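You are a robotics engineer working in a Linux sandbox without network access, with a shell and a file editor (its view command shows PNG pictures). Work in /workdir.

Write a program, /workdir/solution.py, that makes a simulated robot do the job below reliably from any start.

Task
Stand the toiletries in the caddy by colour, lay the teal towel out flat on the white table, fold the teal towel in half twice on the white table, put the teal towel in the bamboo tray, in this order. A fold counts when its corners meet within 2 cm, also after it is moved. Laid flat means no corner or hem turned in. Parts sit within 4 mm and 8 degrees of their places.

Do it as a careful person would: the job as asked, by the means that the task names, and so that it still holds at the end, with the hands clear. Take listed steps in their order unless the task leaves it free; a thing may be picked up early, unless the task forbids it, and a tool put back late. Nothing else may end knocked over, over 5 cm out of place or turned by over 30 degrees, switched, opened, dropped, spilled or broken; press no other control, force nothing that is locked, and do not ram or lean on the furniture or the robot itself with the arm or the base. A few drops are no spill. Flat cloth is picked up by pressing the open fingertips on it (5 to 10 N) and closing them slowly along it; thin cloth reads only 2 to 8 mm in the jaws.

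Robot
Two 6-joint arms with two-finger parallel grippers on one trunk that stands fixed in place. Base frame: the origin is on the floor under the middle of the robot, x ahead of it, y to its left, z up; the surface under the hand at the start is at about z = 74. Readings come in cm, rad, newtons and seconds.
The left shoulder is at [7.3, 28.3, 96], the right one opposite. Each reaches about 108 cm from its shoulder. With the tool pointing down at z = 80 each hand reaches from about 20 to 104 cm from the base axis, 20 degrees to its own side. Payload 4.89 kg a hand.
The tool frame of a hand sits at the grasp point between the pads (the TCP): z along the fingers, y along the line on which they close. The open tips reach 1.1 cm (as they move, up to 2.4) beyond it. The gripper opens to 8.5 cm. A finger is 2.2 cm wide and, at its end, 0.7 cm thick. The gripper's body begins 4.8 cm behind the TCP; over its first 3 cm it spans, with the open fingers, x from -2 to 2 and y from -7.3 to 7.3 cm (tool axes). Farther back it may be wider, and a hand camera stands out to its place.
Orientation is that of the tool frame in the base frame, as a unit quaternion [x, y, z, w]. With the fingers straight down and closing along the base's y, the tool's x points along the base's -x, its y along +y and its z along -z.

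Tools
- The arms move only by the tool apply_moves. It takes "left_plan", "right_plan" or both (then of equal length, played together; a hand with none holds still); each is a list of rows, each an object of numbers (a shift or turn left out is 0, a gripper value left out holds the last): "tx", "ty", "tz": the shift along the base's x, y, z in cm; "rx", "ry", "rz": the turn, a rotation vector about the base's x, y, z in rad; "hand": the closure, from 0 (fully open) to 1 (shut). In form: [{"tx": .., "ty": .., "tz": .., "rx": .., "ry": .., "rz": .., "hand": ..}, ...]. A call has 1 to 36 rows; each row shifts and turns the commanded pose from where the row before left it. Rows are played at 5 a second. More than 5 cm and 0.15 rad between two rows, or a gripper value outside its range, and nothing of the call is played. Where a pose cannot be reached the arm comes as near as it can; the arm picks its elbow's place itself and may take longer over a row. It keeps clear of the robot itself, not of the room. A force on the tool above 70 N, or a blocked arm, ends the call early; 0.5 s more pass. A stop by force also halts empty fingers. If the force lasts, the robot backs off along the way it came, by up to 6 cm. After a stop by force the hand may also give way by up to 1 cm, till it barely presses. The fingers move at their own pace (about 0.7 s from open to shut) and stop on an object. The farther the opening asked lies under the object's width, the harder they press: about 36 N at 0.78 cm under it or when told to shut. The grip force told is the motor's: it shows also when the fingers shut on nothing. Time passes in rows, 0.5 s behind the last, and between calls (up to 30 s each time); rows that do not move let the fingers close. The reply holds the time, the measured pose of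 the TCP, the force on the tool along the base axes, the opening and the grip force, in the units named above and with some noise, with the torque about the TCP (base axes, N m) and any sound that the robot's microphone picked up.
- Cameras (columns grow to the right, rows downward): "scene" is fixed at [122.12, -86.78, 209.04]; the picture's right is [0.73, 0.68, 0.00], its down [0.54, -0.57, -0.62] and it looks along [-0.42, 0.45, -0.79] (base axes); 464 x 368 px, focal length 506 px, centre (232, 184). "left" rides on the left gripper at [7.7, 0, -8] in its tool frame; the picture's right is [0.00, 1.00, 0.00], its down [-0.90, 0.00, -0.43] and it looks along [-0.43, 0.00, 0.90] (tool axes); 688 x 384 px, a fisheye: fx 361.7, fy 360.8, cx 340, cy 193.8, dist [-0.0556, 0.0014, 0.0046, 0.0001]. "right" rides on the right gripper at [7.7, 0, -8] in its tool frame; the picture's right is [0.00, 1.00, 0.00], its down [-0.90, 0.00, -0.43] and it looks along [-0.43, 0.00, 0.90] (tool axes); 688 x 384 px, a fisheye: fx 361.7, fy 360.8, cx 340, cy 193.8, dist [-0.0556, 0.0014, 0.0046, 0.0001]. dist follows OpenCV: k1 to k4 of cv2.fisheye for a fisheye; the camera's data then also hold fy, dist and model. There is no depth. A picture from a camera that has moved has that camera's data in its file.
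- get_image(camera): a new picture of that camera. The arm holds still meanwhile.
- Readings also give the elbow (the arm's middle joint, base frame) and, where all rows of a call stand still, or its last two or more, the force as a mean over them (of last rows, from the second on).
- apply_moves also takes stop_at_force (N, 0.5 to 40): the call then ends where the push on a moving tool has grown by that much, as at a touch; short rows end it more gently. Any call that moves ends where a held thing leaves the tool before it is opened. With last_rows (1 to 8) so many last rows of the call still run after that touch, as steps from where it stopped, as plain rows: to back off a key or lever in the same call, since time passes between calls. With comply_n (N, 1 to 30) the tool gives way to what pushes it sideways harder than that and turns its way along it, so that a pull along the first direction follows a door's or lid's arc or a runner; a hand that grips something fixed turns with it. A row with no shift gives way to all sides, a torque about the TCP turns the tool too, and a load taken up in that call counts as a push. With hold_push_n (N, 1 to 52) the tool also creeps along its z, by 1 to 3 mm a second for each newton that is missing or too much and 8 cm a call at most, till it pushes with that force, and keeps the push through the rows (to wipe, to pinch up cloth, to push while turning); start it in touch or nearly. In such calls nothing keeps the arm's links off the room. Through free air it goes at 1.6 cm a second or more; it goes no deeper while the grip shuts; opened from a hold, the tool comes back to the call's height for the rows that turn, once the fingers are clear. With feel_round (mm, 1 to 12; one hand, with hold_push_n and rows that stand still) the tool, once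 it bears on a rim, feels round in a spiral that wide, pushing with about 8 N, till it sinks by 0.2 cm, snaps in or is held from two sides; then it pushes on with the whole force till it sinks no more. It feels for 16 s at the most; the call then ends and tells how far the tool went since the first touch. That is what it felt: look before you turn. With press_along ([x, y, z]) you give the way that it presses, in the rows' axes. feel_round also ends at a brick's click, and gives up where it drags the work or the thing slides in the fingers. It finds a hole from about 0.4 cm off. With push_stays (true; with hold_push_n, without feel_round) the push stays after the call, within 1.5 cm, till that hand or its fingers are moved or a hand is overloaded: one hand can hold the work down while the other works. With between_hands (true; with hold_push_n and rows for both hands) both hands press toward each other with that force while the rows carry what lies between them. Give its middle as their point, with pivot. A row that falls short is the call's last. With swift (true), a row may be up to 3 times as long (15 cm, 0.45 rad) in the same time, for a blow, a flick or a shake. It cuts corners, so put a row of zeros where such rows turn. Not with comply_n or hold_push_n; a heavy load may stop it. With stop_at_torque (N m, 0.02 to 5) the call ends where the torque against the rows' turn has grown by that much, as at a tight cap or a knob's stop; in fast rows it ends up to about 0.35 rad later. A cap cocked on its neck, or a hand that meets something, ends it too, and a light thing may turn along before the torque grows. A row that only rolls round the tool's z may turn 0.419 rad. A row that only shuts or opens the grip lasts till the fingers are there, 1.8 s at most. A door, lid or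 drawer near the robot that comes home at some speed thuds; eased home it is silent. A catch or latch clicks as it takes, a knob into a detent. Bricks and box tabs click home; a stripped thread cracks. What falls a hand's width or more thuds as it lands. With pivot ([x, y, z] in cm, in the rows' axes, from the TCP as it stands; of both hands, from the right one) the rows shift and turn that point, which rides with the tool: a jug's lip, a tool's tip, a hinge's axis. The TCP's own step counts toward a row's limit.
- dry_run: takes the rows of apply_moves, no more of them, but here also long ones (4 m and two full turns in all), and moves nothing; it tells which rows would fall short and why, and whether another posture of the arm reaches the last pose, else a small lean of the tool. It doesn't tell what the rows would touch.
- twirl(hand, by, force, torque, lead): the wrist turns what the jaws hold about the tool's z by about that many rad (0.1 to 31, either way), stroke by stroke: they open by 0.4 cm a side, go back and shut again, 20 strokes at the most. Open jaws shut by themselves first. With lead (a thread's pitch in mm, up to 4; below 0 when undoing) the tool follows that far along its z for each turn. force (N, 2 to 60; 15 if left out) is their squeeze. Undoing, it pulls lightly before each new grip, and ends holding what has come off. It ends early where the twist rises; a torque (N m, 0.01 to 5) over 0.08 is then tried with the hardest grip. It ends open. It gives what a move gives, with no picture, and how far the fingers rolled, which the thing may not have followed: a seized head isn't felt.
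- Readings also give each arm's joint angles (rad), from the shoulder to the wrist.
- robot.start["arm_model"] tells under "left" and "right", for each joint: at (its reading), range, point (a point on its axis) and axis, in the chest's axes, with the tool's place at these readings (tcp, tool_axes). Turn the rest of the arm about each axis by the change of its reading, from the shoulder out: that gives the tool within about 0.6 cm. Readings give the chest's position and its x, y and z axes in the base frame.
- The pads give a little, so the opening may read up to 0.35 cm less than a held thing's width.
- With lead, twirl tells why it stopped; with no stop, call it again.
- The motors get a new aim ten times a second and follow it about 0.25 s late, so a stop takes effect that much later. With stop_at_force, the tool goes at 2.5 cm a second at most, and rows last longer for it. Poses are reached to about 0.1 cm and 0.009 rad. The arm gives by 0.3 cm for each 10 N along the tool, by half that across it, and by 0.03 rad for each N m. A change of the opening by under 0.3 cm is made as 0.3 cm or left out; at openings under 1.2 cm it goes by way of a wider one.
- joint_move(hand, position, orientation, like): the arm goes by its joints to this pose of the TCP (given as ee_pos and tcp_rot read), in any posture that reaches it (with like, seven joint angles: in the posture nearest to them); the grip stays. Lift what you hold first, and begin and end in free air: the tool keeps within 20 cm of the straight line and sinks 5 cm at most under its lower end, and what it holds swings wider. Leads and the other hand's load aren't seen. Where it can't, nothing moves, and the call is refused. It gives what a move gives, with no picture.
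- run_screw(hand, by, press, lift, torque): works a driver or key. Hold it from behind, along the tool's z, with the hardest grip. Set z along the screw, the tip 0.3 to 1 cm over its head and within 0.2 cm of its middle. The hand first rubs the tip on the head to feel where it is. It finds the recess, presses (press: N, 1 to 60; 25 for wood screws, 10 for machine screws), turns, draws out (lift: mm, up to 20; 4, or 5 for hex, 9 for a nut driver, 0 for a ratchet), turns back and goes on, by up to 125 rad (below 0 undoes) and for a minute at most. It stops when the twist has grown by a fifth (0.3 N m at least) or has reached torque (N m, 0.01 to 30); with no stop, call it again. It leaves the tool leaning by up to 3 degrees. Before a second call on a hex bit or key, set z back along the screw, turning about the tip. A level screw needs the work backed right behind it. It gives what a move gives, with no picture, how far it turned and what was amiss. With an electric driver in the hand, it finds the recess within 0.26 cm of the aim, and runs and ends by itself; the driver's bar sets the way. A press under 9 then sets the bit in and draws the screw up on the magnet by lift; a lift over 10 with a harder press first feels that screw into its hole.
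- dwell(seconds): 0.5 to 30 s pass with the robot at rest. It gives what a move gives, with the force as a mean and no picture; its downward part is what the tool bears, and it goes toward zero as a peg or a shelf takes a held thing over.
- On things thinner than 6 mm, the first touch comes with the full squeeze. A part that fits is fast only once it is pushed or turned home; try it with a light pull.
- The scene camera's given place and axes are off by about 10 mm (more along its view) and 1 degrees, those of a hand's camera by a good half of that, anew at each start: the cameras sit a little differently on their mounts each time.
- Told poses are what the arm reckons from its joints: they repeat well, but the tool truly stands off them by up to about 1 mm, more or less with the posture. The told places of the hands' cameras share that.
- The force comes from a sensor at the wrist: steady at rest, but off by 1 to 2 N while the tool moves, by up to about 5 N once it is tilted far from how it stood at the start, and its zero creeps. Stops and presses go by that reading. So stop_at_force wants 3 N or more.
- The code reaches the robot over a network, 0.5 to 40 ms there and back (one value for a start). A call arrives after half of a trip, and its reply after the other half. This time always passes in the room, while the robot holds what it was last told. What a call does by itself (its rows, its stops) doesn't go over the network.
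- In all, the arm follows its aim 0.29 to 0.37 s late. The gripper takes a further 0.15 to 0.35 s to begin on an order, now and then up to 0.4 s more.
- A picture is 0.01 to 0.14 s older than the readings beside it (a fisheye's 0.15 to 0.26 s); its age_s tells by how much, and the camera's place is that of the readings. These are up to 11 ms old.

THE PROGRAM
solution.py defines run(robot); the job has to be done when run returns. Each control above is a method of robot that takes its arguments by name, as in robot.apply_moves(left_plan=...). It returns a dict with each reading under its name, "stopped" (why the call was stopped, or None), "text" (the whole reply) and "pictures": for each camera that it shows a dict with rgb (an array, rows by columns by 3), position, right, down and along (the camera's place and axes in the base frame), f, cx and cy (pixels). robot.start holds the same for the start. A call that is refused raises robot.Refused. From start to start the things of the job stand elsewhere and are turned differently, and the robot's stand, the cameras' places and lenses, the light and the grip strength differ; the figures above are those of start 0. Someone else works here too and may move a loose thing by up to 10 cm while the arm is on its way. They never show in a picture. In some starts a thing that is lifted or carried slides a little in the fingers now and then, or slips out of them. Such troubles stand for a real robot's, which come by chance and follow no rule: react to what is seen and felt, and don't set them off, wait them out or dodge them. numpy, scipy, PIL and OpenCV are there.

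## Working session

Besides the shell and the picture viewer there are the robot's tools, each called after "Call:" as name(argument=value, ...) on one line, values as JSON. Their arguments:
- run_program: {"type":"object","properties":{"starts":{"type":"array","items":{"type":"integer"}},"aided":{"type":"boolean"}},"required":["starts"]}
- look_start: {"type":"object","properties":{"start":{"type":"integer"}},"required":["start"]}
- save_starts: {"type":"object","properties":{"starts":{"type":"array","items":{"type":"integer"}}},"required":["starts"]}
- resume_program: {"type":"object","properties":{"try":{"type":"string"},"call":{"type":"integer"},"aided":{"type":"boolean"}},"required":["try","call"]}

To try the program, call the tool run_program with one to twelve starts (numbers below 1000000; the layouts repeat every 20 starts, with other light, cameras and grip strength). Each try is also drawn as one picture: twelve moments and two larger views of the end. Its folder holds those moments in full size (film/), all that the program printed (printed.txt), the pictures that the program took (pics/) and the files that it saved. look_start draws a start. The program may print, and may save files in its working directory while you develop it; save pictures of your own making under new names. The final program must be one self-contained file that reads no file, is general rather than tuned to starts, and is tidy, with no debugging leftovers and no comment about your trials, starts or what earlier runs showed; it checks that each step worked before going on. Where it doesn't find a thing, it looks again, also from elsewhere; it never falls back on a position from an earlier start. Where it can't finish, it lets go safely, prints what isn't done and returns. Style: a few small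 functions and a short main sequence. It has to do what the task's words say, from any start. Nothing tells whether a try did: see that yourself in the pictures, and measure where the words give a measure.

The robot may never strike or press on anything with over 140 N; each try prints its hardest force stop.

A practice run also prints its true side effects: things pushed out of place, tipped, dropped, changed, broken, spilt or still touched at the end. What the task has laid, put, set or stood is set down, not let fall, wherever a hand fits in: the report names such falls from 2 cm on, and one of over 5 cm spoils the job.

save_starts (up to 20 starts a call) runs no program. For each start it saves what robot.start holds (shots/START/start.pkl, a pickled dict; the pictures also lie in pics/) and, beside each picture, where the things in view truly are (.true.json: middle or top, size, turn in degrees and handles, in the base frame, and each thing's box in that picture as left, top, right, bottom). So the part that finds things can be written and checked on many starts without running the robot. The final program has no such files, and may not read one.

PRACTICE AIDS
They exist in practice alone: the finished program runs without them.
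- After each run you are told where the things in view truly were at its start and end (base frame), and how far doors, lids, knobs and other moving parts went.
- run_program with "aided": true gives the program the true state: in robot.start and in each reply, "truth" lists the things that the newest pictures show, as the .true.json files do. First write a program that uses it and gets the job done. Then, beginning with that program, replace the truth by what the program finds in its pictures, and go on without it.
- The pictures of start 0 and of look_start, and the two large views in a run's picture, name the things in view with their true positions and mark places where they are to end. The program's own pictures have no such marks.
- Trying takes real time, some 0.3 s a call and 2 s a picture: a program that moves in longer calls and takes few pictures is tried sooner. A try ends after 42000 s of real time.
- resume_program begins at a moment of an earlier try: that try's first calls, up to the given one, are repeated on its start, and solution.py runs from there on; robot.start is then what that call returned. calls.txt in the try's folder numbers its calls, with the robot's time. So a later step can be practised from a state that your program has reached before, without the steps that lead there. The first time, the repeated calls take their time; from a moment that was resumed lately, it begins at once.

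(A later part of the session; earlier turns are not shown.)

Call:
run_program(starts=[0,1,2,3,4,5,6,7,8,9,10,11], aided=true)

```text
start 0: the program ran to its end; ended at 1044 s after 653 calls; force stops 0; side effects: none; picture: runs/012_start0/film.png
truly, at the start (base frame, cm): caddy middle [53.5, 26.5, 75.8], turned -87.0 degrees; shampoo miniature middle [44.2, 26.5, 79.0], turned -8.0 degrees; shower gel miniature middle [38.0, 17.0, 78.6], turned -147.0 degrees; lotion miniature middle [75.9, 38.1, 78.4], turned -94.0 degrees; after-sun miniature middle [61.9, 33.8, 78.2], turned 87.0 degrees; wrapped soap middle [68.6, 44.4, 77.3], turned 148.0 degrees; teal towel middle [53.4, -20.9, 76.0], its own corners [[47.6, -11.0, 74.5], [45.4, -21.9, 74.6], [45.0, -33.8, 74.7], [49.4, -13.0, 79.0]], 28% lying open; white table top [70.0, -10.0, 74.0], turned -90.0 degrees; bamboo tray top [55.0, -47.5, 74.5], turned -90.0 degrees; bamboo tray middle [55.0, -47.5, 75.2], turned -90.0 degrees; round vase middle [95.0, 35.0, 81.6], turned -90.0 degrees
truly, at the end (base frame, cm): caddy middle [53.5, 26.5, 75.8], turned -87.0 degrees; shampoo miniature middle [53.0, 36.5, 79.8], turned -7.0 degrees; shower gel miniature middle [53.3, 31.5, 79.4], turned -147.0 degrees; lotion miniature middle [53.6, 26.4, 79.2], turned -93.0 degrees; after-sun miniature middle [53.8, 21.5, 79.0], turned 86.0 degrees; wrapped soap middle [54.0, 16.5, 78.1], turned -87.0 degrees; teal towel middle [51.6, -2.9, 75.5], its own corners [[41.4, 3.2, 75.2], [42.2, 4.1, 75.7], [42.4, 3.7, 74.3], [42.1, 3.1, 74.7]], 25% lying open; white table top [70.0, -10.0, 74.0], turned -90.0 degrees; bamboo tray top [56.0, -48.2, 74.5], turned -93.0 degrees

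start 1: the program ran to its end; ended at 757 s after 515 calls; force stops 0; side effects: none; picture: runs/012_start1/film.png
truly, at the start (base frame, cm): caddy middle [34.2, 19.7, 75.8], turned -91.0 degrees; shampoo miniature middle [64.4, 23.7, 79.0], turned 173.0 degrees; shower gel miniature middle [54.0, 11.5, 78.6], turned -138.0 degrees; lotion miniature middle [48.0, 21.2, 78.4], turned 62.0 degrees; after-sun miniature middle [63.2, 41.1, 78.2], turned 49.0 degrees; wrapped soap middle [54.4, 24.6, 77.3], turned 26.0 degrees; teal towel middle [36.4, -13.0, 75.9], its own corners [[33.9, -2.1, 74.5], [28.9, -11.0, 74.5], [25.1, -24.7, 74.6], [38.5, -4.5, 80.1]], 29% lying open; white table top [55.0, -10.0, 74.0], turned -90.0 degrees; bamboo tray top [40.0, -47.5, 74.5], turned -90.0 degrees; round vase middle [80.0, 35.0, 81.6], turned -90.0 degrees; bamboo tray middle [40.0, -47.5, 75.2], turned -90.0 degrees
truly, at the end (base frame, cm): caddy middle [34.2, 19.7, 75.8], turned -91.0 degrees; shampoo miniature middle [34.3, 29.7, 79.8], turned 178.0 degrees; shower gel miniature middle [34.2, 24.8, 79.4], turned -79.0 degrees; lotion miniature middle [34.1, 19.7, 79.2], turned 62.0 degrees; after-sun miniature middle [34.1, 14.6, 79.0], turned 42.0 degrees; wrapped soap middle [34.1, 9.7, 78.1], turned 89.0 degrees; teal towel middle [55.6, -10.5, 74.7], its own corners [[34.1, -6.0, 74.8], [35.1, -5.1, 74.3], [71.4, -25.0, 74.4], [70.4, -26.2, 74.3]], 52% lying open; white table top [55.0, -10.0, 74.0], turned -90.0 degrees; bamboo tray top [40.0, -47.5, 74.5], turned -90.0 degrees

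start 2: the program ran to its end; ended at 1161 s after 709 calls; force stops 0; side effects: none; picture: runs/012_start2/film.png
truly, at the start (base frame, cm): caddy middle [44.2, 20.3, 75.8], turned 98.0 degrees; shampoo miniature middle [65.4, 16.1, 79.0], turned -45.0 degrees; shower gel miniature middle [70.0, 40.9, 78.6], turned 157.0 degrees; lotion miniature middle [46.0, 39.8, 78.4], turned 160.0 degrees; after-sun miniature middle [63.5, 31.2, 78.2], turned -31.0 degrees; wrapped soap middle [69.6, 24.4, 77.3], turned 23.0 degrees; teal towel middle [48.5, -7.3, 76.1], its own corners [[44.6, 4.2, 74.6], [40.4, -5.2, 74.6], [39.0, -21.0, 74.3], [48.9, 1.2, 80.0]], 27% lying open; white table top [65.0, -5.0, 74.0], turned -90.0 degrees; bamboo tray top [50.0, -42.5, 74.5], turned -90.0 degrees; round vase middle [90.0, 40.0, 81.6], turned -90.0 degrees
truly, at the end (base frame, cm): caddy middle [44.2, 20.3, 75.8], turned 98.0 degrees; shampoo miniature middle [45.6, 10.4, 79.8], turned -45.0 degrees; shower gel miniature middle [44.8, 15.3, 79.4], turned 155.0 degrees; lotion miniature middle [44.2, 20.3, 79.2], turned 160.0 degrees; after-sun miniature middle [43.5, 25.2, 79.0], turned -31.0 degrees; wrapped soap middle [42.8, 30.1, 78.1], turned 98.0 degrees; teal towel middle [63.2, -5.1, 75.6], its own corners [[72.0, -9.3, 75.0], [70.0, -13.7, 74.4], [70.9, -14.3, 74.3], [71.3, -11.7, 74.4]], 25% lying open; white table top [65.0, -5.0, 74.0], turned -90.0 degrees; bamboo tray top [50.0, -42.5, 74.5], turned -90.0 degrees

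start 3: the program ran to its end; ended at 1347 s after 890 calls; force stops 0; side effects: none; picture: runs/012_start3/film.png
truly, at the start (base frame, cm): caddy middle [31.3, 33.1, 75.8], turned -94.0 degrees; shampoo miniature middle [39.9, 31.1, 79.0], turned 78.0 degrees; shower gel miniature middle [39.6, 21.0, 78.6], turned -76.0 degrees; lotion miniature middle [44.7, 41.4, 78.4], turned 16.0 degrees; after-sun miniature middle [60.2, 23.8, 78.2], turned -50.0 degrees; wrapped soap middle [46.5, 34.1, 77.3], turned 143.0 degrees; teal towel middle [36.4, -10.7, 76.0], its own corners [[33.3, 0.6, 74.5], [28.5, -8.8, 74.7], [24.1, -21.8, 74.7], [37.1, -2.4, 79.8]], 30% lying open; white table top [55.0, -5.0, 74.0], turned -90.0 degrees; bamboo tray top [40.0, -42.5, 74.5], turned -90.0 degrees; round vase middle [80.0, 40.0, 81.6], turned -90.0 degrees
truly, at the end (base frame, cm): caddy middle [31.3, 33.1, 75.8], turned -94.0 degrees; shampoo miniature middle [32.2, 43.2, 79.8], turned 138.0 degrees; shower gel miniature middle [31.8, 38.1, 79.4], turned -17.0 degrees; lotion miniature middle [31.4, 33.2, 79.2], turned 15.0 degrees; after-sun miniature middle [31.0, 28.2, 79.0], turned -50.0 degrees; wrapped soap middle [30.6, 23.2, 78.1], turned 86.0 degrees; teal towel middle [39.2, -40.1, 76.2], its own corners [[29.0, -34.8, 75.3], [29.3, -35.3, 74.8], [32.6, -33.9, 74.9], [29.2, -36.2, 76.0]], 24% lying open; white table top [55.0, -5.0, 74.0], turned -90.0 degrees; bamboo tray top [40.0, -42.5, 74.5], turned -90.0 degrees; bamboo tray middle [40.0, -42.5, 75.2], turned -90.0 degrees

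start 4: the program ran to its end; ended at 978 s after 655 calls; force stops 0; side effects: none; picture: runs/012_start4/film.png
truly, at the start (base frame, cm): caddy middle [41.0, 23.0, 75.8], turned -84.0 degrees; shampoo miniature middle [50.6, 24.9, 79.0], turned 84.0 degrees; shower gel miniature middle [69.5, 36.3, 78.6], turned -133.0 degrees; lotion miniature middle [51.5, 35.2, 78.4], turned -39.0 degrees; after-sun miniature middle [59.5, 21.6, 78.2], turned -32.0 degrees; wrapped soap middle [51.9, 12.2, 77.3], turned -174.0 degrees; teal towel middle [47.0, -18.6, 76.1], its own corners [[42.8, -7.1, 74.6], [38.8, -16.7, 74.7], [35.0, -29.1, 74.3], [47.4, -10.4, 80.0]], 28% lying open; white table top [65.0, -10.0, 74.0], turned -90.0 degrees; bamboo tray top [50.0, -47.5, 74.5], turned -90.0 degrees; bamboo tray middle [50.0, -47.5, 75.2], turned -90.0 degrees
truly, at the end (base frame, cm): caddy middle [41.0, 23.0, 75.8], turned -84.0 degrees; shampoo miniature middle [40.0, 32.9, 79.8], turned 84.0 degrees; shower gel miniature middle [40.5, 27.9, 79.4], turned -133.0 degrees; lotion miniature middle [41.0, 23.0, 79.2], turned -40.0 degrees; after-sun miniature middle [41.5, 18.0, 79.0], turned -32.0 degrees; wrapped soap middle [42.0, 13.0, 78.1], turned -85.0 degrees; teal towel middle [51.8, -10.5, 75.5], its own corners [[54.4, -19.1, 74.3], [53.2, -18.0, 74.3], [51.5, -21.2, 76.5], [49.9, -22.6, 74.9]], 26% lying open; white table top [65.0, -10.0, 74.0], turned -90.0 degrees; bamboo tray top [50.0, -47.5, 74.5], turned -90.0 degrees

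start 5: the program ran to its end; ended at 1073 s after 648 calls; force stops 0; side effects: none; picture: runs/012_start5/film.png
truly, at the start (base frame, cm): caddy middle [35.0, 43.9, 75.8], turned 94.0 degrees; shampoo miniature middle [67.6, 22.5, 79.0], turned 2.0 degrees; shower gel miniature middle [46.1, 42.3, 78.6], turned 76.0 degrees; lotion miniature middle [68.8, 33.3, 78.4], turned 47.0 degrees; after-sun miniature middle [34.2, 21.8, 78.2], turned -118.0 degrees; wrapped soap middle [50.1, 28.1, 77.3], turned -76.0 degrees; teal towel middle [42.5, 1.6, 76.1], its own corners [[38.6, 12.2, 74.6], [34.6, 2.1, 74.4], [31.9, -9.2, 74.7], [44.8, 8.0, 78.4]], 28% lying open; white table top [60.0, 0.0, 74.0], turned -90.0 degrees; bamboo tray top [45.0, -37.5, 74.5], turned -90.0 degrees; bamboo tray middle [45.0, -37.5, 75.2], turned -90.0 degrees; round vase middle [85.0, 45.0, 81.6], turned -90.0 degrees
truly, at the end (base frame, cm): caddy middle [35.0, 43.9, 75.8], turned 94.0 degrees; shampoo miniature middle [35.8, 33.9, 79.8], turned 1.0 degrees; shower gel miniature middle [35.4, 39.0, 79.4], turned 76.0 degrees; lotion miniature middle [35.1, 43.9, 79.2], turned 46.0 degrees; after-sun miniature middle [34.7, 48.9, 79.0], turned -118.0 degrees; wrapped soap middle [34.4, 54.0, 78.1], turned -86.0 degrees; teal towel middle [44.8, -37.9, 75.7], its own corners [[33.3, -44.3, 75.2], [32.9, -43.8, 74.8], [36.0, -42.8, 74.8], [37.9, -43.7, 74.9]], 27% lying open; white table top [60.0, 0.0, 74.0], turned -90.0 degrees; bamboo tray top [45.0, -37.5, 74.5], turned -90.0 degrees; bamboo tray middle [45.0, -37.5, 75.2], turned -90.0 degrees

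start 6: the program ran to its end; ended at 1143 s after 681 calls; force stops 0; side effects: none; picture: runs/012_start6/film.png
truly, at the start (base frame, cm): caddy middle [43.4, 41.5, 75.8], turned -6.0 degrees; shampoo miniature middle [71.9, 42.3, 79.0], turned -62.0 degrees; shower gel miniature middle [57.1, 26.4, 78.6], turned 105.0 degrees; lotion miniature middle [35.6, 30.7, 78.4], turned -48.0 degrees; after-sun miniature middle [76.3, 34.6, 78.2], turned -32.0 degrees; wrapped soap middle [63.1, 17.7, 77.3], turned 137.0 degrees; teal towel middle [46.4, -9.3, 76.2], its own corners [[40.9, 0.5, 74.6], [38.8, -10.2, 74.5], [37.9, -21.4, 74.6], [47.3, -2.7, 79.8]], 26% lying open; white table top [60.0, 0.0, 74.0], turned -90.0 degrees; bamboo tray top [45.0, -37.5, 74.5], turned -90.0 degrees; bamboo tray middle [45.0, -37.5, 75.2], turned -90.0 degrees; round vase middle [85.0, 45.0, 81.6], turned -90.0 degrees
truly, at the end (base frame, cm): caddy middle [43.4, 41.5, 75.8], turned -6.0 degrees; shampoo miniature middle [33.6, 42.7, 79.8], turned -62.0 degrees; shower gel miniature middle [38.4, 42.2, 79.4], turned 104.0 degrees; lotion miniature middle [43.5, 41.6, 79.2], turned -49.0 degrees; after-sun miniature middle [48.4, 41.0, 79.0], turned -33.0 degrees; wrapped soap middle [53.3, 40.5, 78.1], turned 173.0 degrees; teal towel middle [59.3, 1.0, 75.7], its own corners [[56.3, -9.8, 74.3], [59.8, -1.5, 74.3], [56.3, -1.6, 74.3], [56.2, -10.3, 74.8]], 25% lying open; white table top [60.0, 0.0, 74.0], turned -90.0 degrees; bamboo tray top [45.0, -37.5, 74.5], turned -90.0 degrees

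start 7: the program ran to its end; ended at 859 s after 523 calls; force stops 0; side effects: none; picture: runs/012_start7/film.png
truly, at the start (base frame, cm): caddy middle [29.0, 18.0, 75.8], turned -79.0 degrees; shampoo miniature middle [42.7, 16.0, 79.0], turned -145.0 degrees; shower gel miniature middle [60.9, 14.6, 78.6], turned 176.0 degrees; lotion miniature middle [54.1, 32.6, 78.4], turned -131.0 degrees; after-sun miniature middle [45.1, 48.3, 78.2], turned -141.0 degrees; wrapped soap middle [67.1, 38.8, 77.3], turned -115.0 degrees; teal towel middle [42.8, -8.0, 76.1], its own corners [[38.9, 2.6, 74.6], [35.0, -7.4, 74.5], [31.5, -17.1, 74.5], [41.9, 0.3, 80.9]], 27% lying open; white table top [55.0, -5.0, 74.0], turned -90.0 degrees; bamboo tray top [40.0, -42.5, 74.5], turned -90.0 degrees; round vase middle [80.0, 40.0, 81.6], turned -90.0 degrees; bamboo tray middle [40.0, -42.5, 75.2], turned -90.0 degrees
truly, at the end (base frame, cm): caddy middle [29.0, 18.0, 75.8], turned -79.0 degrees; shampoo miniature middle [26.9, 27.8, 79.8], turned -146.0 degrees; shower gel miniature middle [28.0, 23.0, 79.4], turned 175.0 degrees; lotion miniature middle [28.9, 18.1, 79.2], turned -131.0 degrees; after-sun miniature middle [30.0, 13.2, 79.0], turned 175.0 degrees; wrapped soap middle [30.9, 8.3, 78.1], turned -79.0 degrees; teal towel middle [55.0, -9.4, 74.7], its own corners [[33.8, -5.0, 74.9], [34.7, -4.0, 74.3], [70.5, -24.6, 74.3], [69.2, -25.3, 74.6]], 51% lying open; white table top [55.0, -5.0, 74.0], turned -90.0 degrees; bamboo tray top [40.0, -42.5, 74.5], turned -90.0 degrees

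start 8: the program ran to its end; ended at 1144 s after 818 calls; force stops 0; side effects: none; picture: runs/012_start8/film.png
truly, at the start (base frame, cm): caddy middle [35.8, 46.2, 75.8], turned 89.0 degrees; shampoo miniature middle [56.0, 31.4, 79.0], turned -55.0 degrees; shower gel miniature middle [67.6, 39.0, 78.6], turned 170.0 degrees; lotion miniature middle [56.3, 41.3, 78.4], turned 75.0 degrees; after-sun miniature middle [56.5, 21.2, 78.2], turned 27.0 degrees; wrapped soap middle [62.9, 25.0, 77.3], turned 135.0 degrees; teal towel middle [43.8, -6.0, 75.9], its own corners [[42.8, 5.7, 74.6], [36.5, -2.3, 74.8], [29.7, -15.5, 74.4], [46.7, 2.1, 79.3]], 30% lying open; white table top [60.0, 0.0, 74.0], turned -90.0 degrees; bamboo tray top [45.0, -37.5, 74.5], turned -90.0 degrees; round vase middle [85.0, 45.0, 81.6], turned -90.0 degrees
truly, at the end (base frame, cm): caddy middle [35.8, 46.2, 75.8], turned 89.0 degrees; shampoo miniature middle [35.6, 36.2, 79.8], turned -55.0 degrees; shower gel miniature middle [35.8, 41.2, 79.4], turned -130.0 degrees; lotion miniature middle [35.8, 46.2, 79.2], turned 135.0 degrees; after-sun miniature middle [36.0, 51.2, 79.0], turned 26.0 degrees; wrapped soap middle [36.0, 56.1, 78.1], turned 89.0 degrees; teal towel middle [63.6, -2.0, 75.3], its own corners [[74.3, -5.1, 74.5], [73.3, -4.8, 74.3], [75.8, -6.3, 75.3], [75.3, -4.7, 74.8]], 27% lying open; white table top [60.0, 0.0, 74.0], turned -90.0 degrees; bamboo tray top [45.0, -37.5, 74.5], turned -90.0 degrees

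start 9: the program ran to its end; ended at 1225 s after 776 calls; force stops 0; side effects: none; picture: runs/012_start9/film.png
truly, at the start (base frame, cm): caddy middle [35.2, 35.1, 75.8], turned 106.0 degrees; shampoo miniature middle [63.5, 26.8, 79.0], turned -115.0 degrees; shower gel miniature middle [47.3, 28.2, 78.6], turned -176.0 degrees; lotion miniature middle [65.3, 3.9, 78.4], turned -140.0 degrees; after-sun miniature middle [42.8, 18.2, 78.2], turned -154.0 degrees; wrapped soap middle [63.3, 33.5, 77.3], turned -149.0 degrees; teal towel middle [46.4, -16.4, 76.1], its own corners [[43.0, -6.1, 74.5], [38.8, -16.0, 74.4], [35.8, -27.0, 74.7], [47.7, -9.1, 79.5]], 27% lying open; white table top [60.0, -10.0, 74.0], turned -90.0 degrees; bamboo tray top [45.0, -47.5, 74.5], turned -90.0 degrees; round vase middle [85.0, 35.0, 81.6], turned -90.0 degrees
truly, at the end (base frame, cm): caddy middle [35.2, 35.1, 75.8], turned 106.0 degrees; shampoo miniature middle [38.1, 25.5, 79.8], turned -116.0 degrees; shower gel miniature middle [36.6, 30.3, 79.4], turned -175.0 degrees; lotion miniature middle [35.2, 35.1, 79.2], turned -140.0 degrees; after-sun miniature middle [33.8, 40.0, 79.0], turned -154.0 degrees; wrapped soap middle [32.4, 44.8, 78.1], turned -73.0 degrees; teal towel middle [44.3, -48.2, 75.8], its own corners [[33.1, -41.5, 74.8], [34.4, -40.5, 75.1], [35.9, -42.2, 74.8], [37.0, -42.2, 75.3]], 27% lying open; white table top [60.0, -10.0, 74.0], turned -90.0 degrees; bamboo tray top [45.0, -47.5, 74.5], turned -90.0 degrees; bamboo tray middle [45.0, -47.5, 75.2], turned -90.0 degrees

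start 10: the program ran to its end; ended at 1345 s after 836 calls; force stops 0; side effects: none; picture: runs/012_start10/film.png
truly, at the start (base frame, cm): caddy middle [32.8, 34.5, 75.8], turned -57.0 degrees; shampoo miniature middle [49.3, 25.9, 79.0], turned 122.0 degrees; shower gel miniature middle [60.6, 50.1, 78.6], turned 114.0 degrees; lotion miniature middle [60.3, 26.2, 78.4], turned 161.0 degrees; after-sun miniature middle [46.0, 46.9, 78.2], turned -12.0 degrees; wrapped soap middle [51.9, 41.5, 77.3], turned 118.0 degrees; teal towel middle [41.7, -12.1, 76.2], its own corners [[33.9, -3.4, 74.5], [34.6, -14.9, 74.3], [37.7, -26.2, 76.3], [36.6, -3.6, 78.3]], 28% lying open; white table top [55.0, 0.0, 74.0], turned -90.0 degrees; bamboo tray top [40.0, -37.5, 74.5], turned -90.0 degrees; round vase middle [80.0, 45.0, 81.6], turned -90.0 degrees
truly, at the end (base frame, cm): caddy middle [32.8, 34.5, 75.8], turned -57.0 degrees; shampoo miniature middle [27.3, 42.8, 79.8], turned 125.0 degrees; shower gel miniature middle [30.0, 38.6, 79.4], turned 115.0 degrees; lotion miniature middle [32.8, 34.5, 79.2], turned 161.0 degrees; after-sun miniature middle [35.5, 30.3, 79.0], turned -12.0 degrees; wrapped soap middle [38.3, 26.1, 78.1], turned 123.0 degrees; teal towel middle [53.0, 2.0, 75.3], its own corners [[41.5, 6.5, 74.3], [43.2, 2.6, 74.3], [41.2, 4.2, 75.7], [41.9, 5.5, 75.1]], 26% lying open; white table top [55.0, 0.0, 74.0], turned -90.0 degrees; bamboo tray top [40.0, -37.5, 74.5], turned -90.0 degrees

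start 11: the program ran to its end; ended at 1273 s after 792 calls; force stops 0; side effects: none; picture: runs/012_start11/film.png
truly, at the start (base frame, cm): caddy middle [51.3, 38.1, 75.8], turned -1.0 degrees; shampoo miniature middle [61.9, 16.0, 79.0], turned -43.0 degrees; shower gel miniature middle [37.5, 20.9, 78.6], turned 82.0 degrees; lotion miniature middle [48.3, 48.9, 78.4], turned -52.0 degrees; after-sun miniature middle [76.3, 20.7, 78.2], turned -132.0 degrees; wrapped soap middle [80.5, 28.3, 77.3], turned 108.0 degrees; teal towel middle [49.0, -15.5, 76.2], its own corners [[43.5, -5.3, 74.5], [41.3, -16.5, 74.4], [41.2, -29.1, 74.6], [47.7, -8.2, 76.8]], 28% lying open; white table top [65.0, -5.0, 74.0], turned -90.0 degrees; bamboo tray top [50.0, -42.5, 74.5], turned -90.0 degrees; bamboo tray middle [50.0, -42.5, 75.2], turned -90.0 degrees
truly, at the end (base frame, cm): caddy middle [51.3, 38.1, 75.8], turned -1.0 degrees; shampoo miniature middle [41.3, 38.3, 79.8], turned -42.0 degrees; shower gel miniature middle [46.4, 38.2, 79.4], turned 82.0 degrees; lotion miniature middle [51.4, 38.0, 79.2], turned -82.0 degrees; after-sun miniature middle [56.3, 37.9, 79.0], turned -132.0 degrees; wrapped soap middle [61.3, 37.8, 78.1], turned 178.0 degrees; teal towel middle [49.2, -40.7, 75.8], its own corners [[38.9, -46.5, 75.9], [39.2, -48.3, 75.1], [38.3, -46.5, 74.8], [43.7, -47.5, 74.9]], 27% lying open; white table top [65.0, -5.0, 74.0], turned -90.0 degrees; bamboo tray top [50.0, -42.5, 74.5], turned -90.0 degrees; bamboo tray middle [50.0, -42.5, 75.2], turned -90.0 degrees
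```

```bash
cd /workdir; for s in 0 1 2 3 4 5 6 7 8 9 10 11; do echo "== $s"; grep -h " FOLD\| CARRY\|TROUBLE\|Trace\|Error\| wall" runs/012_start$s/log.txt | cut -d' ' -f2- | sed 's/, /,/g' | cut -c1-230; done
```

```text
== 0
FOLD1 b [np.float64(27.5),1,4.6,7] True meet 1.6 1.7 max 41.6 [[0.0,0.0,0.7],[1.5,0.1,0.3],[0.7,-41.5,0.3],[-1.0,-41.3,0.3]] 0.51 77.6 582 None
FOLD2 b [np.float64(41.0),0,5,7] True meet 0.7 1.3 max 6.2 [[0.0,0.0,0.4],[-3.2,-3.8,0.3],[-3.9,-4.8,0.8],[-2.9,-3.5,0.9]] 0.28 77.8 310 None
CARRY centre 0 (7.8,10) False meet 0.7 1.3 max 6.2 [[0.0,0.0,0.4],[-3.2,-3.8,0.3],[-3.9,-4.8,0.8],[-2.9,-3.5,0.9]] 0.28 77.8 310 None
CARRY centre 0 (7.8,10) False meet 0.7 1.3 max 6.2 [[0.0,0.0,0.4],[-3.2,-3.8,0.3],[-3.9,-4.8,0.8],[-2.9,-3.5,0.9]] 0.28 77.8 310 None
CARRY edge 1 (7.8,10) True meet 0.7 0.8 max 2.2 [[0.0,0.0,0.8],[-0.6,-0.1,1.3],[-1.4,-1.3,1.9],[-0.6,-0.2,2.0]] 0.25 78.3 294 None
FOLD1 a [np.float64(27.5),1,1.5,4.6,7] True meet 1.3 2.5 max 41.5 [[0.0,0.0,2.4],[0.1,1.4,0.3],[-0.4,-40.1,0.5],[-0.5,-39.4,1.6]] 0.51 76.4 567 [42.65 12.5  41.24 13.7 ]
FOLD2 a [np.float64(41.0),0,3.4,5.4,8] True meet 0.7 0.8 max 1.8 [[0.0,0.0,1.3],[0.2,-0.5,2.0],[-0.3,-0.6,0.3],[0.3,-0.4,0.8]] 0.26 77.7 286 [19.32 14.48 20.43 14.26]
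CARRY edge 0 (7,14) True meet 0.8 0.9 max 1.5 [[0.0,0.0,1.2],[0.8,0.9,1.7],[1.0,0.5,0.3],[0.7,-0.1,0.7]] 0.25 78.5 281 None
CARRY centre 1 (7,14) False meet 0.8 0.9 max 1.5 [[0.0,0.0,1.2],[0.8,0.9,1.7],[1.0,0.5,0.3],[0.7,-0.1,0.7]] 0.25 78.5 280 None
CARRY centre 1 (7,14) False meet 0.8 0.9 max 1.5 [[0.0,0.0,1.2],[0.8,0.9,1.7],[1.0,0.5,0.3],[0.7,-0.1,0.7]] 0.25 78.5 281 None
wall 2337
== 1
TROUBLE the yellow toiletry is not to be seen
TROUBLE the yellow toiletry is not to be seen
TROUBLE the yellow toiletry is not to be seen
TROUBLE the yellow toiletry would not go into the caddy
TROUBLE there is no clear way for the hands
TROUBLE there is no clear way for the hands
wall 1098
== 2
FOLD1 b [np.float64(27.5),1,3.4,7] True meet 1.4 1.5 max 41.4 [[0.0,0.0,0.3],[-1.4,0.1,0.3],[-1.3,41.2,0.4],[0.2,41.4,0.3]] 0.52 76.0 582 [13.96 41.37 13.16 42.29]
FOLD2 b [np.float64(41.0),0,7.8,10] True meet 0.9 1.6 max 5.1 [[0.0,0.0,0.3],[-0.6,0.6,0.6],[3.6,3.3,0.4],[1.6,0.2,0.4]] 0.28 77.8 312 None
CARRY centre 0 (7,14) True meet 1.2 3.0 max 6.1 [[0.0,0.0,0.8],[-1.2,0.2,1.1],[1.4,3.6,0.4],[1.7,-2.5,0.8]] 0.26 79.1 286 None
CARRY edge 1 (7,14) True meet 0.8 3.5 max 4.9 [[0.0,0.0,0.8],[-0.3,0.7,1.1],[2.1,4.4,0.9],[3.2,1.1,1.6]] 0.28 78.3 311 None
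FOLD1 b [np.float64(41.0),1,4.6,7] True meet 1.0 1.5 max 27.9 [[0.0,0.0,0.3],[-0.1,-27.9,0.3],[-1.2,-27.8,0.4],[-1.1,-0.4,1.2]] 0.52 76.0 595 [20.96 27.82 20.9  27.54]
FOLD2 b [np.float64(27.5),1,7,10] True meet 0.7 2.0 max 4.2 [[0.0,0.0,0.3],[1.8,3.0,0.4],[1.9,3.7,0.5],[3.6,2.1,0.3]] 0.28 78.0 305 None
CARRY edge 0 (6,10) True meet 1.1 2.4 max 5.2 [[0.0,0.0,1.0],[3.1,3.7,0.4],[2.4,4.5,0.3],[1.3,2.1,0.4]] 0.25 78.0 281 [13.2  19.58 14.89 19.16]
CARRY centre 1 (6,10) False meet 1.1 2.4 max 5.2 [[0.0,0.0,1.0],[3.1,3.7,0.4],[2.4,4.5,0.3],[1.3,2.1,0.4]] 0.25 78.0 280 [13.2  19.59 14.89 19.16]
CARRY centre 1 (6,10) False meet 1.1 2.4 max 5.2 [[0.0,0.0,1.0],[3.1,3.7,0.4],[2.4,4.5,0.3],[1.3,2.1,0.4]] 0.25 78.0 281 [13.08 19.37 14.88 19.46]
wall 2813
== 3
TROUBLE the yellow toiletry is not to be seen
TROUBLE the yellow toiletry is not to be seen
TROUBLE the yellow toiletry is not to be seen
TROUBLE the yellow toiletry would not go into the caddy
FOLD1 b [np.float64(27.5),1,4.6,7] True meet 0.8 1.7 max 41.5 [[0.0,0.0,0.3],[-1.7,0.2,0.4],[-0.9,41.5,0.7],[-0.3,41.1,0.3]] 0.51 77.6 575 [42.01 13.3  41.38 13.61]
FOLD2 b [np.float64(41.0),0,6,12] True meet 1.2 1.2 max 4.3 [[0.0,0.0,0.5],[-0.7,0.8,0.8],[2.9,3.2,0.6],[0.8,0.8,0.3]] 0.28 77.7 300 None
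CARRY edge 0 (7.8,10) True meet 0.9 1.0 max 1.9 [[0.0,0.0,1.4],[-0.9,0.4,1.6],[-1.1,-0.5,0.4],[0.6,0.3,0.8]] 0.25 77.5 276 [20.45 12.86 19.41 14.51]
CARRY centre 1 (7.8,10) False meet 0.9 1.0 max 1.9 [[0.0,0.0,1.4],[-0.9,0.4,1.6],[-1.1,-0.5,0.4],[0.6,0.3,0.8]] 0.25 77.5 275 [12.3  19.85 14.47 20.31]
CARRY centre 1 (7.8,10) False meet 0.9 1.0 max 1.9 [[0.0,0.0,1.4],[-0.9,0.4,1.6],[-1.1,-0.5,0.4],[0.6,0.3,0.8]] 0.25 77.5 275 [20.22 12.49 19.71 14.66]
FOLD1 a [np.float64(41.0),1,1.5,4.6,7] True meet 1.1 1.4 max 27.4 [[0.0,0.0,1.9],[0.2,26.8,1.8],[-0.5,27.3,0.7],[-0.3,-0.1,0.8]] 0.52 75.9 574 [21.02 27.67 20.52 28.02]
FOLD2 a [np.float64(27.5),1,3.4,5.4,8] True meet 0.8 1.4 max 8.8 [[0.0,0.0,1.7],[1.2,0.1,1.0],[0.9,-0.4,0.5],[8.6,0.2,3.7]] 0.27 79.3 308 None
CARRY centre 0 (7,14) True meet 1.5 4.0 max 9.9 [[0.0,0.0,0.9],[3.9,0.4,0.3],[3.5,1.8,0.3],[8.9,-1.8,4.9]] 0.22 81.7 248 None
CARRY edge 1 (7,14) True meet 0.8 1.5 max 4.2 [[0.0,0.0,1.3],[0.5,0.3,0.8],[-0.9,3.6,0.9],[1.4,0.2,2.0]] 0.24 78.4 266 None
wall 2966
== 4
FOLD1 a [np.float64(27.5),1,1.5,4.6,7] True meet 1.2 1.8 max 41.5 [[0.0,0.0,2.0],[0.9,0.6,0.5],[0.0,-40.9,0.3],[0.3,-40.9,1.5]] 0.51 76.0 568 [42.44 13.7  41.32 13.28]
FOLD2 b [np.float64(41.0),0,7,10] True meet 1.3 4.4 max 5.7 [[0.0,0.0,0.3],[-0.8,-4.3,0.3],[-4.6,-2.0,1.0],[-4.7,-2.7,2.1]] 0.27 77.5 299 None
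CARRY centre 0 (6,10) True meet 1.7 4.0 max 6.7 [[0.0,0.0,0.3],[-0.4,-4.0,0.3],[-4.7,1.1,0.3],[-4.5,0.3,1.8]] 0.25 78.0 271 None
CARRY edge 1 (6,10) True meet 1.2 1.4 max 5.1 [[0.0,0.0,0.8],[-3.1,-4.1,0.8],[-3.2,-3.3,1.9],[-2.5,-4.0,2.6]] 0.28 78.2 316 None
FOLD1 b [np.float64(27.5),1,4.6,7] True meet 0.9 2.0 max 41.7 [[0.0,0.0,0.8],[0.7,-0.0,0.3],[2.0,-41.7,0.3],[0.1,-41.3,0.3]] 0.51 77.7 573 [41.47 12.06 42.48 13.37]
FOLD2 a [np.float64(41.0),0,4.4,7.4,10] True meet 0.9 1.8 max 8.4 [[0.0,0.0,0.8],[-0.1,0.8,0.3],[7.3,2.8,2.5],[8.0,1.2,2.4]] 0.24 79.7 266 None
CARRY edge 0 (7.8,10) True meet 1.6 2.7 max 5.7 [[0.0,0.0,0.3],[0.4,1.6,0.3],[-3.3,1.5,2.5],[-5.3,2.1,0.9]] 0.26 78.5 288 None
CARRY centre 1 (7.8,10) False meet 1.6 2.7 max 5.7 [[0.0,0.0,0.3],[0.4,1.6,0.3],[-3.3,1.5,2.5],[-5.3,2.1,0.9]] 0.26 78.5 288 None
CARRY centre 1 (7.8,10) False meet 1.6 2.7 max 5.7 [[0.0,0.0,0.3],[0.4,1.6,0.3],[-3.3,1.5,2.5],[-5.3,2.1,0.9]] 0.26 78.5 288 None
wall 2235
== 5
FOLD1 a [np.float64(27.5),1,1.5,4.6,7] True meet 1.5 1.5 max 41.6 [[0.0,0.0,0.5],[-0.6,-0.5,1.8],[1.4,-41.5,1.7],[1.2,-41.0,0.3]] 0.52 76.1 570 [42.37 13.38 41.92 13.07]
FOLD2 a [np.float64(41.0),0,3.4,5.4,8] True meet 1.0 2.1 max 7.8 [[0.0,0.0,3.1],[-1.8,0.3,4.2],[-7.6,0.5,1.2],[-7.2,0.6,0.3]] 0.24 79.2 274 None
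CARRY edge 0 (7,14) True meet 1.7 1.8 max 3.7 [[0.0,0.0,1.5],[-1.2,-0.8,0.3],[2.2,0.5,0.9],[1.2,-0.7,0.3]] 0.26 77.7 297 [21.07 13.27 21.9  13.5 ]
CARRY centre 1 (7,14) False meet 1.7 1.8 max 3.7 [[0.0,0.0,1.5],[-1.2,-0.8,0.3],[2.2,0.5,0.9],[1.2,-0.7,0.3]] 0.26 77.7 297 None
CARRY centre 1 (7,14) False meet 1.7 1.8 max 3.7 [[0.0,0.0,1.5],[-1.2,-0.8,0.3],[2.2,0.5,0.9],[1.2,-0.7,0.3]] 0.26 77.7 296 [21.08 13.33 21.89 13.65]
FOLD1 a [np.float64(27.5),1,1.5,4.6,7] True meet 1.2 1.4 max 41.7 [[0.0,0.0,1.6],[0.5,0.4,0.3],[0.8,-41.3,0.3],[0.1,-41.2,1.3]] 0.51 76.1 571 [13.82 41.74 13.74 41.47]
FOLD2 b [np.float64(41.0),0,6,7] True meet 1.2 1.9 max 3.9 [[0.0,0.0,0.6],[0.4,1.1,0.3],[0.5,3.5,0.3],[2.4,3.1,0.3]] 0.28 77.4 309 None
CARRY centre 0 (6,10) False meet 1.2 1.9 max 3.9 [[0.0,0.0,0.6],[0.4,1.1,0.3],[0.5,3.5,0.3],[2.4,3.1,0.3]] 0.28 77.4 309 None
CARRY centre 0 (6,10) False meet 1.2 1.9 max 3.9 [[0.0,0.0,0.6],[0.4,1.1,0.3],[0.5,3.5,0.3],[2.4,3.1,0.3]] 0.28 77.4 308 None
CARRY edge 1 (6,10) True meet 0.8 2.1 max 5.0 [[0.0,0.0,1.2],[-0.4,0.5,0.8],[2.7,1.5,0.8],[4.6,0.6,0.9]] 0.27 77.7 308 None
wall 2381
== 6
FOLD1 b [np.float64(41.0),1,4.6,7] True meet 1.3 1.6 max 27.9 [[0.0,0.0,1.2],[0.1,-27.6,1.1],[1.1,-27.9,0.3],[1.3,-0.2,0.3]] 0.51 77.1 578 None
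FOLD2 b [np.float64(27.5),1,5,7] True meet 1.4 2.8 max 8.5 [[0.0,0.0,0.4],[1.1,0.9,0.3],[4.1,7.5,0.3],[1.6,6.2,0.3]] 0.3 77.9 330 None
CARRY centre 0 (7.8,10) False meet 1.4 2.8 max 8.5 [[0.0,0.0,0.4],[1.1,0.9,0.3],[4.1,7.5,0.3],[1.6,6.2,0.3]] 0.3 77.9 330 None
CARRY centre 0 (7.8,10) False meet 1.4 2.8 max 8.5 [[0.0,0.0,0.4],[1.1,0.9,0.3],[4.1,7.5,0.3],[1.6,6.2,0.3]] 0.3 77.9 330 None
CARRY edge 1 (7.8,10) True meet 2.5 5.3 max 8.8 [[0.0,0.0,0.8],[-0.9,2.3,0.8],[-0.1,8.8,0.8],[-4.9,5.8,0.8]] 0.27 78.8 303 None
FOLD1 b [np.float64(41.0),1,4.6,7] True meet 1.1 1.3 max 27.7 [[0.0,0.0,0.3],[0.2,27.7,0.3],[-0.8,27.7,1.2],[-0.7,0.0,1.1]] 0.5 77.1 585 [20.99 27.47 20.7  27.52]
FOLD2 b [np.float64(27.5),0,7,10] True meet 0.7 3.5 max 9.5 [[0.0,0.0,0.3],[5.4,-7.2,0.3],[7.1,-4.1,0.3],[-0.4,0.3,0.8]] 0.25 78.3 269 [20.   13.79 19.29 12.41]
CARRY edge 0 (7,14) False meet 0.7 3.5 max 9.5 [[0.0,0.0,0.3],[3.4,-8.3,0.3],[5.8,-5.8,0.3],[-0.3,0.4,0.8]] 0.25 78.3 269 [20.14 13.64 19.29 12.41]
CARRY edge 0 (7,14) False meet 0.7 3.5 max 9.5 [[0.0,0.0,0.3],[3.4,-8.3,0.3],[5.8,-5.8,0.3],[-0.3,0.4,0.8]] 0.25 78.3 269 [19.84 13.52 19.33 12.56]
CARRY centre 1 (7,14) False meet 0.7 3.5 max 9.5 [[0.0,0.0,0.3],[5.4,-7.2,0.3],[7.1,-4.1,0.3],[-0.4,0.3,0.8]] 0.25 78.3 269 [20.   13.79 19.29 12.41]
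CARRY centre 1 (7,14) False meet 0.7 3.5 max 9.5 [[0.0,0.0,0.3],[5.4,-7.2,0.3],[7.1,-4.1,0.3],[-0.4,0.3,0.8]] 0.25 78.3 270 [19.84 13.79 19.29 12.56]
wall 2623
== 7
FOLD1 b [np.float64(41.0),1,4.6,7] True meet 1.3 1.6 max 28.3 [[0.0,0.0,0.6],[0.0,-27.6,0.3],[1.5,-28.2,0.3],[1.2,-0.6,0.3]] 0.51 77.5 576 None
FOLD2 b [np.float64(27.5),1,7,10] True meet 2.1 2.2 max 3.6 [[0.0,0.0,0.3],[-1.7,2.2,0.3],[-3.5,-0.1,0.6],[-1.7,-1.3,0.3]] 0.29 78.6 313 None
CARRY edge 0 (6,10) True meet 1.0 1.8 max 5.4 [[0.0,0.0,0.3],[-3.7,2.9,0.3],[-4.7,2.7,0.6],[-2.7,1.4,0.3]] 0.23 79.4 262 None
CARRY centre 1 (6,10) False meet 1.0 1.8 max 5.4 [[0.0,0.0,0.3],[-3.7,2.9,0.3],[-4.7,2.7,0.6],[-2.7,1.4,0.3]] 0.23 79.4 262 None
CARRY centre 1 (6,10) False meet 1.0 1.8 max 5.4 [[0.0,0.0,0.3],[-3.7,2.9,0.3],[-4.7,2.7,0.6],[-2.7,1.4,0.3]] 0.23 79.4 262 None
TROUBLE there is no clear way for the hands
wall 1862
== 8
FOLD1 a [np.float64(41.0),1,1.5,4.6,7] True meet 1.4 1.7 max 28.1 [[0.0,0.0,1.7],[0.3,-27.1,2.1],[-0.6,-26.4,1.2],[0.3,0.9,0.3]] 0.51 76.1 579 [19.84 27.74 20.45 28.4 ]
FOLD2 a [np.float64(27.5),1,3.4,5.4,8] True meet 1.2 1.7 max 4.0 [[0.0,0.0,0.9],[-2.2,1.1,1.3],[1.4,-0.3,2.4],[-0.9,0.5,0.3]] 0.27 78.3 314 [20.93 13.05 20.49 15.8 ]
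CARRY centre 0 (7,14) True meet 1.5 3.0 max 4.9 [[0.0,0.0,0.6],[-1.3,0.8,0.3],[1.7,-1.3,2.7],[3.5,1.9,0.3]] 0.21 79.6 233 None
CARRY edge 1 (7,14) False meet 1.5 3.0 max 4.9 [[0.0,0.0,0.6],[-1.2,0.9,0.3],[1.6,-1.4,2.7],[3.6,1.7,0.3]] 0.21 79.6 234 None
CARRY edge 1 (7,14) False meet 1.5 3.0 max 4.9 [[0.0,0.0,0.6],[-1.2,0.9,0.3],[1.6,-1.4,2.7],[3.6,1.7,0.3]] 0.21 79.6 234 None
FOLD1 b [np.float64(27.5),1,4.6,7] True meet 1.2 1.2 max 41.6 [[0.0,0.0,0.3],[-1.1,-0.1,0.8],[-0.1,-41.6,1.1],[0.8,-41.5,0.3]] 0.5 77.7 560 None
FOLD2 b [np.float64(41.0),0,7,7] True meet 1.3 1.5 max 3.0 [[0.0,0.0,0.3],[1.2,0.9,0.3],[-1.0,2.8,1.0],[-1.2,0.6,0.3]] 0.28 77.6 301 None
CARRY edge 0 (6,10) True meet 1.1 1.1 max 3.1 [[0.0,0.0,0.5],[0.9,-0.5,0.3],[-1.1,1.5,1.3],[-1.1,-0.1,0.8]] 0.27 77.6 294 None
CARRY centre 1 (6,10) False meet 1.1 1.1 max 3.1 [[0.0,0.0,0.5],[0.9,-0.5,0.3],[-1.1,1.5,1.3],[-1.1,-0.1,0.8]] 0.27 77.6 294 None
CARRY centre 1 (6,10) False meet 1.1 1.1 max 3.1 [[0.0,0.0,0.5],[0.9,-0.5,0.3],[-1.1,1.5,1.3],[-1.1,-0.1,0.8]] 0.27 77.6 294 None
wall 2631
== 9
FOLD1 b [np.float64(27.5),1,4.6,7] True meet 1.1 2.4 max 41.8 [[0.0,0.0,0.9],[0.9,-0.1,0.3],[2.4,-41.7,0.4],[0.1,-41.1,0.3]] 0.51 77.2 579 [42.68 12.68 41.25 14.64]
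FOLD2 a [np.float64(41.0),0,4.4,7.4,10] True meet 1.9 1.9 max 2.3 [[0.0,0.0,0.6],[1.9,-0.4,1.8],[1.6,-1.4,0.3],[2.1,0.7,0.3]] 0.27 78.0 308 None
CARRY edge 0 (7.8,10) True meet 2.8 3.7 max 7.1 [[0.0,0.0,0.3],[2.1,0.8,2.0],[2.4,-5.1,0.4],[5.4,1.3,0.3]] 0.27 78.3 300 None
CARRY centre 1 (7.8,10) False meet 2.8 3.7 max 7.1 [[0.0,0.0,0.3],[2.1,0.8,2.0],[2.4,-5.1,0.4],[5.4,1.3,0.3]] 0.27 78.3 300 None
CARRY centre 1 (7.8,10) False meet 2.8 3.7 max 7.1 [[0.0,0.0,0.3],[2.1,0.8,2.0],[2.4,-5.1,0.4],[5.4,1.3,0.3]] 0.27 78.3 300 None
FOLD1 b [np.float64(27.5),1,3.4,7] True meet 1.0 1.3 max 41.7 [[0.0,0.0,0.3],[-0.9,0.0,0.8],[-1.1,41.7,0.8],[0.1,41.5,0.3]] 0.51 77.3 592 [42.83 14.02 41.87 14.61]
FOLD2 b [np.float64(41.0),0,7.8,10] True meet 1.1 1.8 max 5.8 [[0.0,0.0,0.3],[0.6,0.8,0.8],[5.4,2.3,0.3],[2.0,-0.1,0.3]] 0.27 78.4 289 None
CARRY centre 0 (7,14) False meet 1.1 1.8 max 5.8 [[0.0,0.0,0.3],[0.6,0.8,0.8],[5.4,2.3,0.3],[2.0,-0.1,0.3]] 0.27 78.4 290 None
CARRY centre 0 (7,14) False meet 1.1 1.8 max 5.8 [[0.0,0.0,0.3],[0.6,0.8,0.8],[5.4,2.3,0.3],[2.0,-0.1,0.3]] 0.27 78.4 290 None
CARRY edge 1 (7,14) True meet 1.2 1.7 max 4.0 [[0.0,0.0,0.8],[1.3,1.0,1.1],[2.8,-0.7,0.8],[3.9,-0.7,1.3]] 0.27 78.0 325 None
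wall 2548
== 10
TROUBLE the yellow toiletry is not to be seen
TROUBLE the yellow toiletry is not to be seen
TROUBLE the yellow toiletry is not to be seen
TROUBLE the yellow toiletry would not go into the caddy
FOLD1 a [np.float64(27.5),1,1.5,4.6,7] True meet 1.2 1.9 max 41.3 [[0.0,0.0,0.7],[0.2,0.6,1.7],[-0.2,40.4,1.9],[0.1,41.3,0.3]] 0.51 76.0 575 [42.11 13.14 41.19 13.4 ]
FOLD2 b [np.float64(41.0),0,6,7] True meet 1.0 1.3 max 5.5 [[0.0,0.0,1.2],[0.3,-0.7,1.9],[5.4,0.8,0.3],[0.8,0.3,0.3]] 0.27 77.8 286 None
CARRY centre 0 (6,10) False meet 1.0 1.3 max 5.5 [[0.0,0.0,1.2],[0.3,-0.7,1.9],[5.4,0.8,0.3],[0.8,0.3,0.3]] 0.27 77.8 286 None
CARRY centre 0 (6,10) False meet 1.0 1.3 max 5.5 [[0.0,0.0,1.2],[0.3,-0.7,1.9],[5.4,0.8,0.3],[0.8,0.3,0.3]] 0.27 77.8 286 None
CARRY edge 1 (6,10) True meet 1.0 1.5 max 2.5 [[0.0,0.0,2.1],[-0.2,-1.3,2.8],[1.2,-1.8,0.8],[0.4,-0.1,1.2]] 0.26 78.4 295 [20.46 14.41 19.67 13.43]
FOLD1 b [np.float64(27.5),1,4.6,7] True meet 1.1 1.3 max 41.8 [[0.0,0.0,0.3],[-0.8,0.5,0.9],[-1.1,41.8,1.0],[0.0,41.4,0.4]] 0.51 77.7 570 None
FOLD2 b [np.float64(41.0),0,6,12] True meet 0.9 2.3 max 4.3 [[0.0,0.0,0.3],[3.7,-2.2,0.3],[1.4,-2.0,1.7],[1.7,-1.3,1.2]] 0.26 77.6 300 None
CARRY edge 0 (7.8,10) True meet 1.3 1.6 max 4.3 [[0.0,0.0,0.3],[4.0,-1.6,0.3],[1.4,-1.8,1.7],[1.0,-0.4,1.1]] 0.26 77.7 287 None
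CARRY centre 1 (7.8,10) False meet 1.3 1.6 max 4.3 [[0.0,0.0,0.3],[4.0,-1.6,0.3],[1.4,-1.8,1.7],[1.0,-0.4,1.1]] 0.26 77.7 287 None
CARRY centre 1 (7.8,10) False meet 1.3 1.6 max 4.3 [[0.0,0.0,0.3],[4.0,-1.6,0.3],[1.4,-1.8,1.7],[1.0,-0.4,1.1]] 0.26 77.7 287 None
wall 2703
== 11
TROUBLE the yellow toiletry is not to be seen
TROUBLE the yellow toiletry is not to be seen
TROUBLE the yellow toiletry is not to be seen
TROUBLE the yellow toiletry would not go into the caddy
FOLD1 b [np.float64(41.0),1,4.6,7] True meet 0.9 1.2 max 28.1 [[0.0,0.0,0.6],[0.4,27.7,0.4],[1.5,28.1,0.3],[0.8,0.3,0.3]] 0.51 77.4 585 [19.28 27.91 21.03 27.44]
FOLD2 b [np.float64(27.5),0,7,10] True meet 1.2 1.6 max 2.9 [[0.0,0.0,0.4],[-2.3,0.6,1.8],[-2.8,0.8,0.3],[-1.7,0.4,0.3]] 0.26 77.7 295 [19.27 14.61 20.83 13.48]
CARRY edge 0 (7,14) False meet 1.2 1.6 max 2.9 [[0.0,0.0,0.4],[-2.3,0.6,1.8],[-2.8,0.8,0.3],[-1.7,0.4,0.3]] 0.26 77.7 295 [19.34 14.79 20.89 13.12]
CARRY edge 0 (7,14) False meet 1.2 1.6 max 2.9 [[0.0,0.0,0.4],[-2.3,0.6,1.8],[-2.8,0.8,0.3],[-1.7,0.4,0.3]] 0.26 77.7 295 None
CARRY centre 1 (7,14) False meet 1.2 1.6 max 2.9 [[0.0,0.0,0.4],[-2.3,0.6,1.8],[-2.8,0.8,0.3],[-1.7,0.4,0.3]] 0.26 77.7 294 None
CARRY centre 1 (7,14) False meet 1.2 1.6 max 2.9 [[0.0,0.0,0.4],[-2.3,0.6,1.8],[-2.8,0.8,0.3],[-1.7,0.4,0.3]] 0.26 77.7 296 [19.27 14.61 20.93 13.43]
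FOLD1 a [np.float64(27.5),1,1.5,4.6,7] True meet 2.3 2.3 max 41.8 [[0.0,0.0,1.7],[-0.7,1.7,0.3],[0.7,-40.1,0.5],[-0.6,-38.4,1.4]] 0.52 76.5 578 [14.   41.49 13.63 40.63]
FOLD2 b [np.float64(41.0),0,7,10] True meet 1.4 4.0 max 6.1 [[0.0,0.0,1.2],[0.1,-1.1,0.3],[-1.9,3.4,0.3],[3.9,1.5,0.3]] 0.28 78.0 316 None
CARRY centre 0 (6,10) False meet 1.4 4.0 max 6.1 [[0.0,0.0,1.2],[0.1,-1.1,0.3],[-1.9,3.4,0.3],[3.9,1.5,0.3]] 0.28 78.0 317 None
CARRY centre 0 (6,10) False meet 1.4 4.0 max 6.1 [[0.0,0.0,1.2],[0.1,-1.1,0.3],[-1.9,3.4,0.3],[3.9,1.5,0.3]] 0.28 78.0 316 None
CARRY edge 1 (6,10) True meet 1.3 2.0 max 5.5 [[0.0,0.0,1.9],[0.3,-1.8,1.1],[-0.6,0.0,0.8],[4.8,-1.0,0.9]] 0.27 78.0 299 None
wall 2589
```

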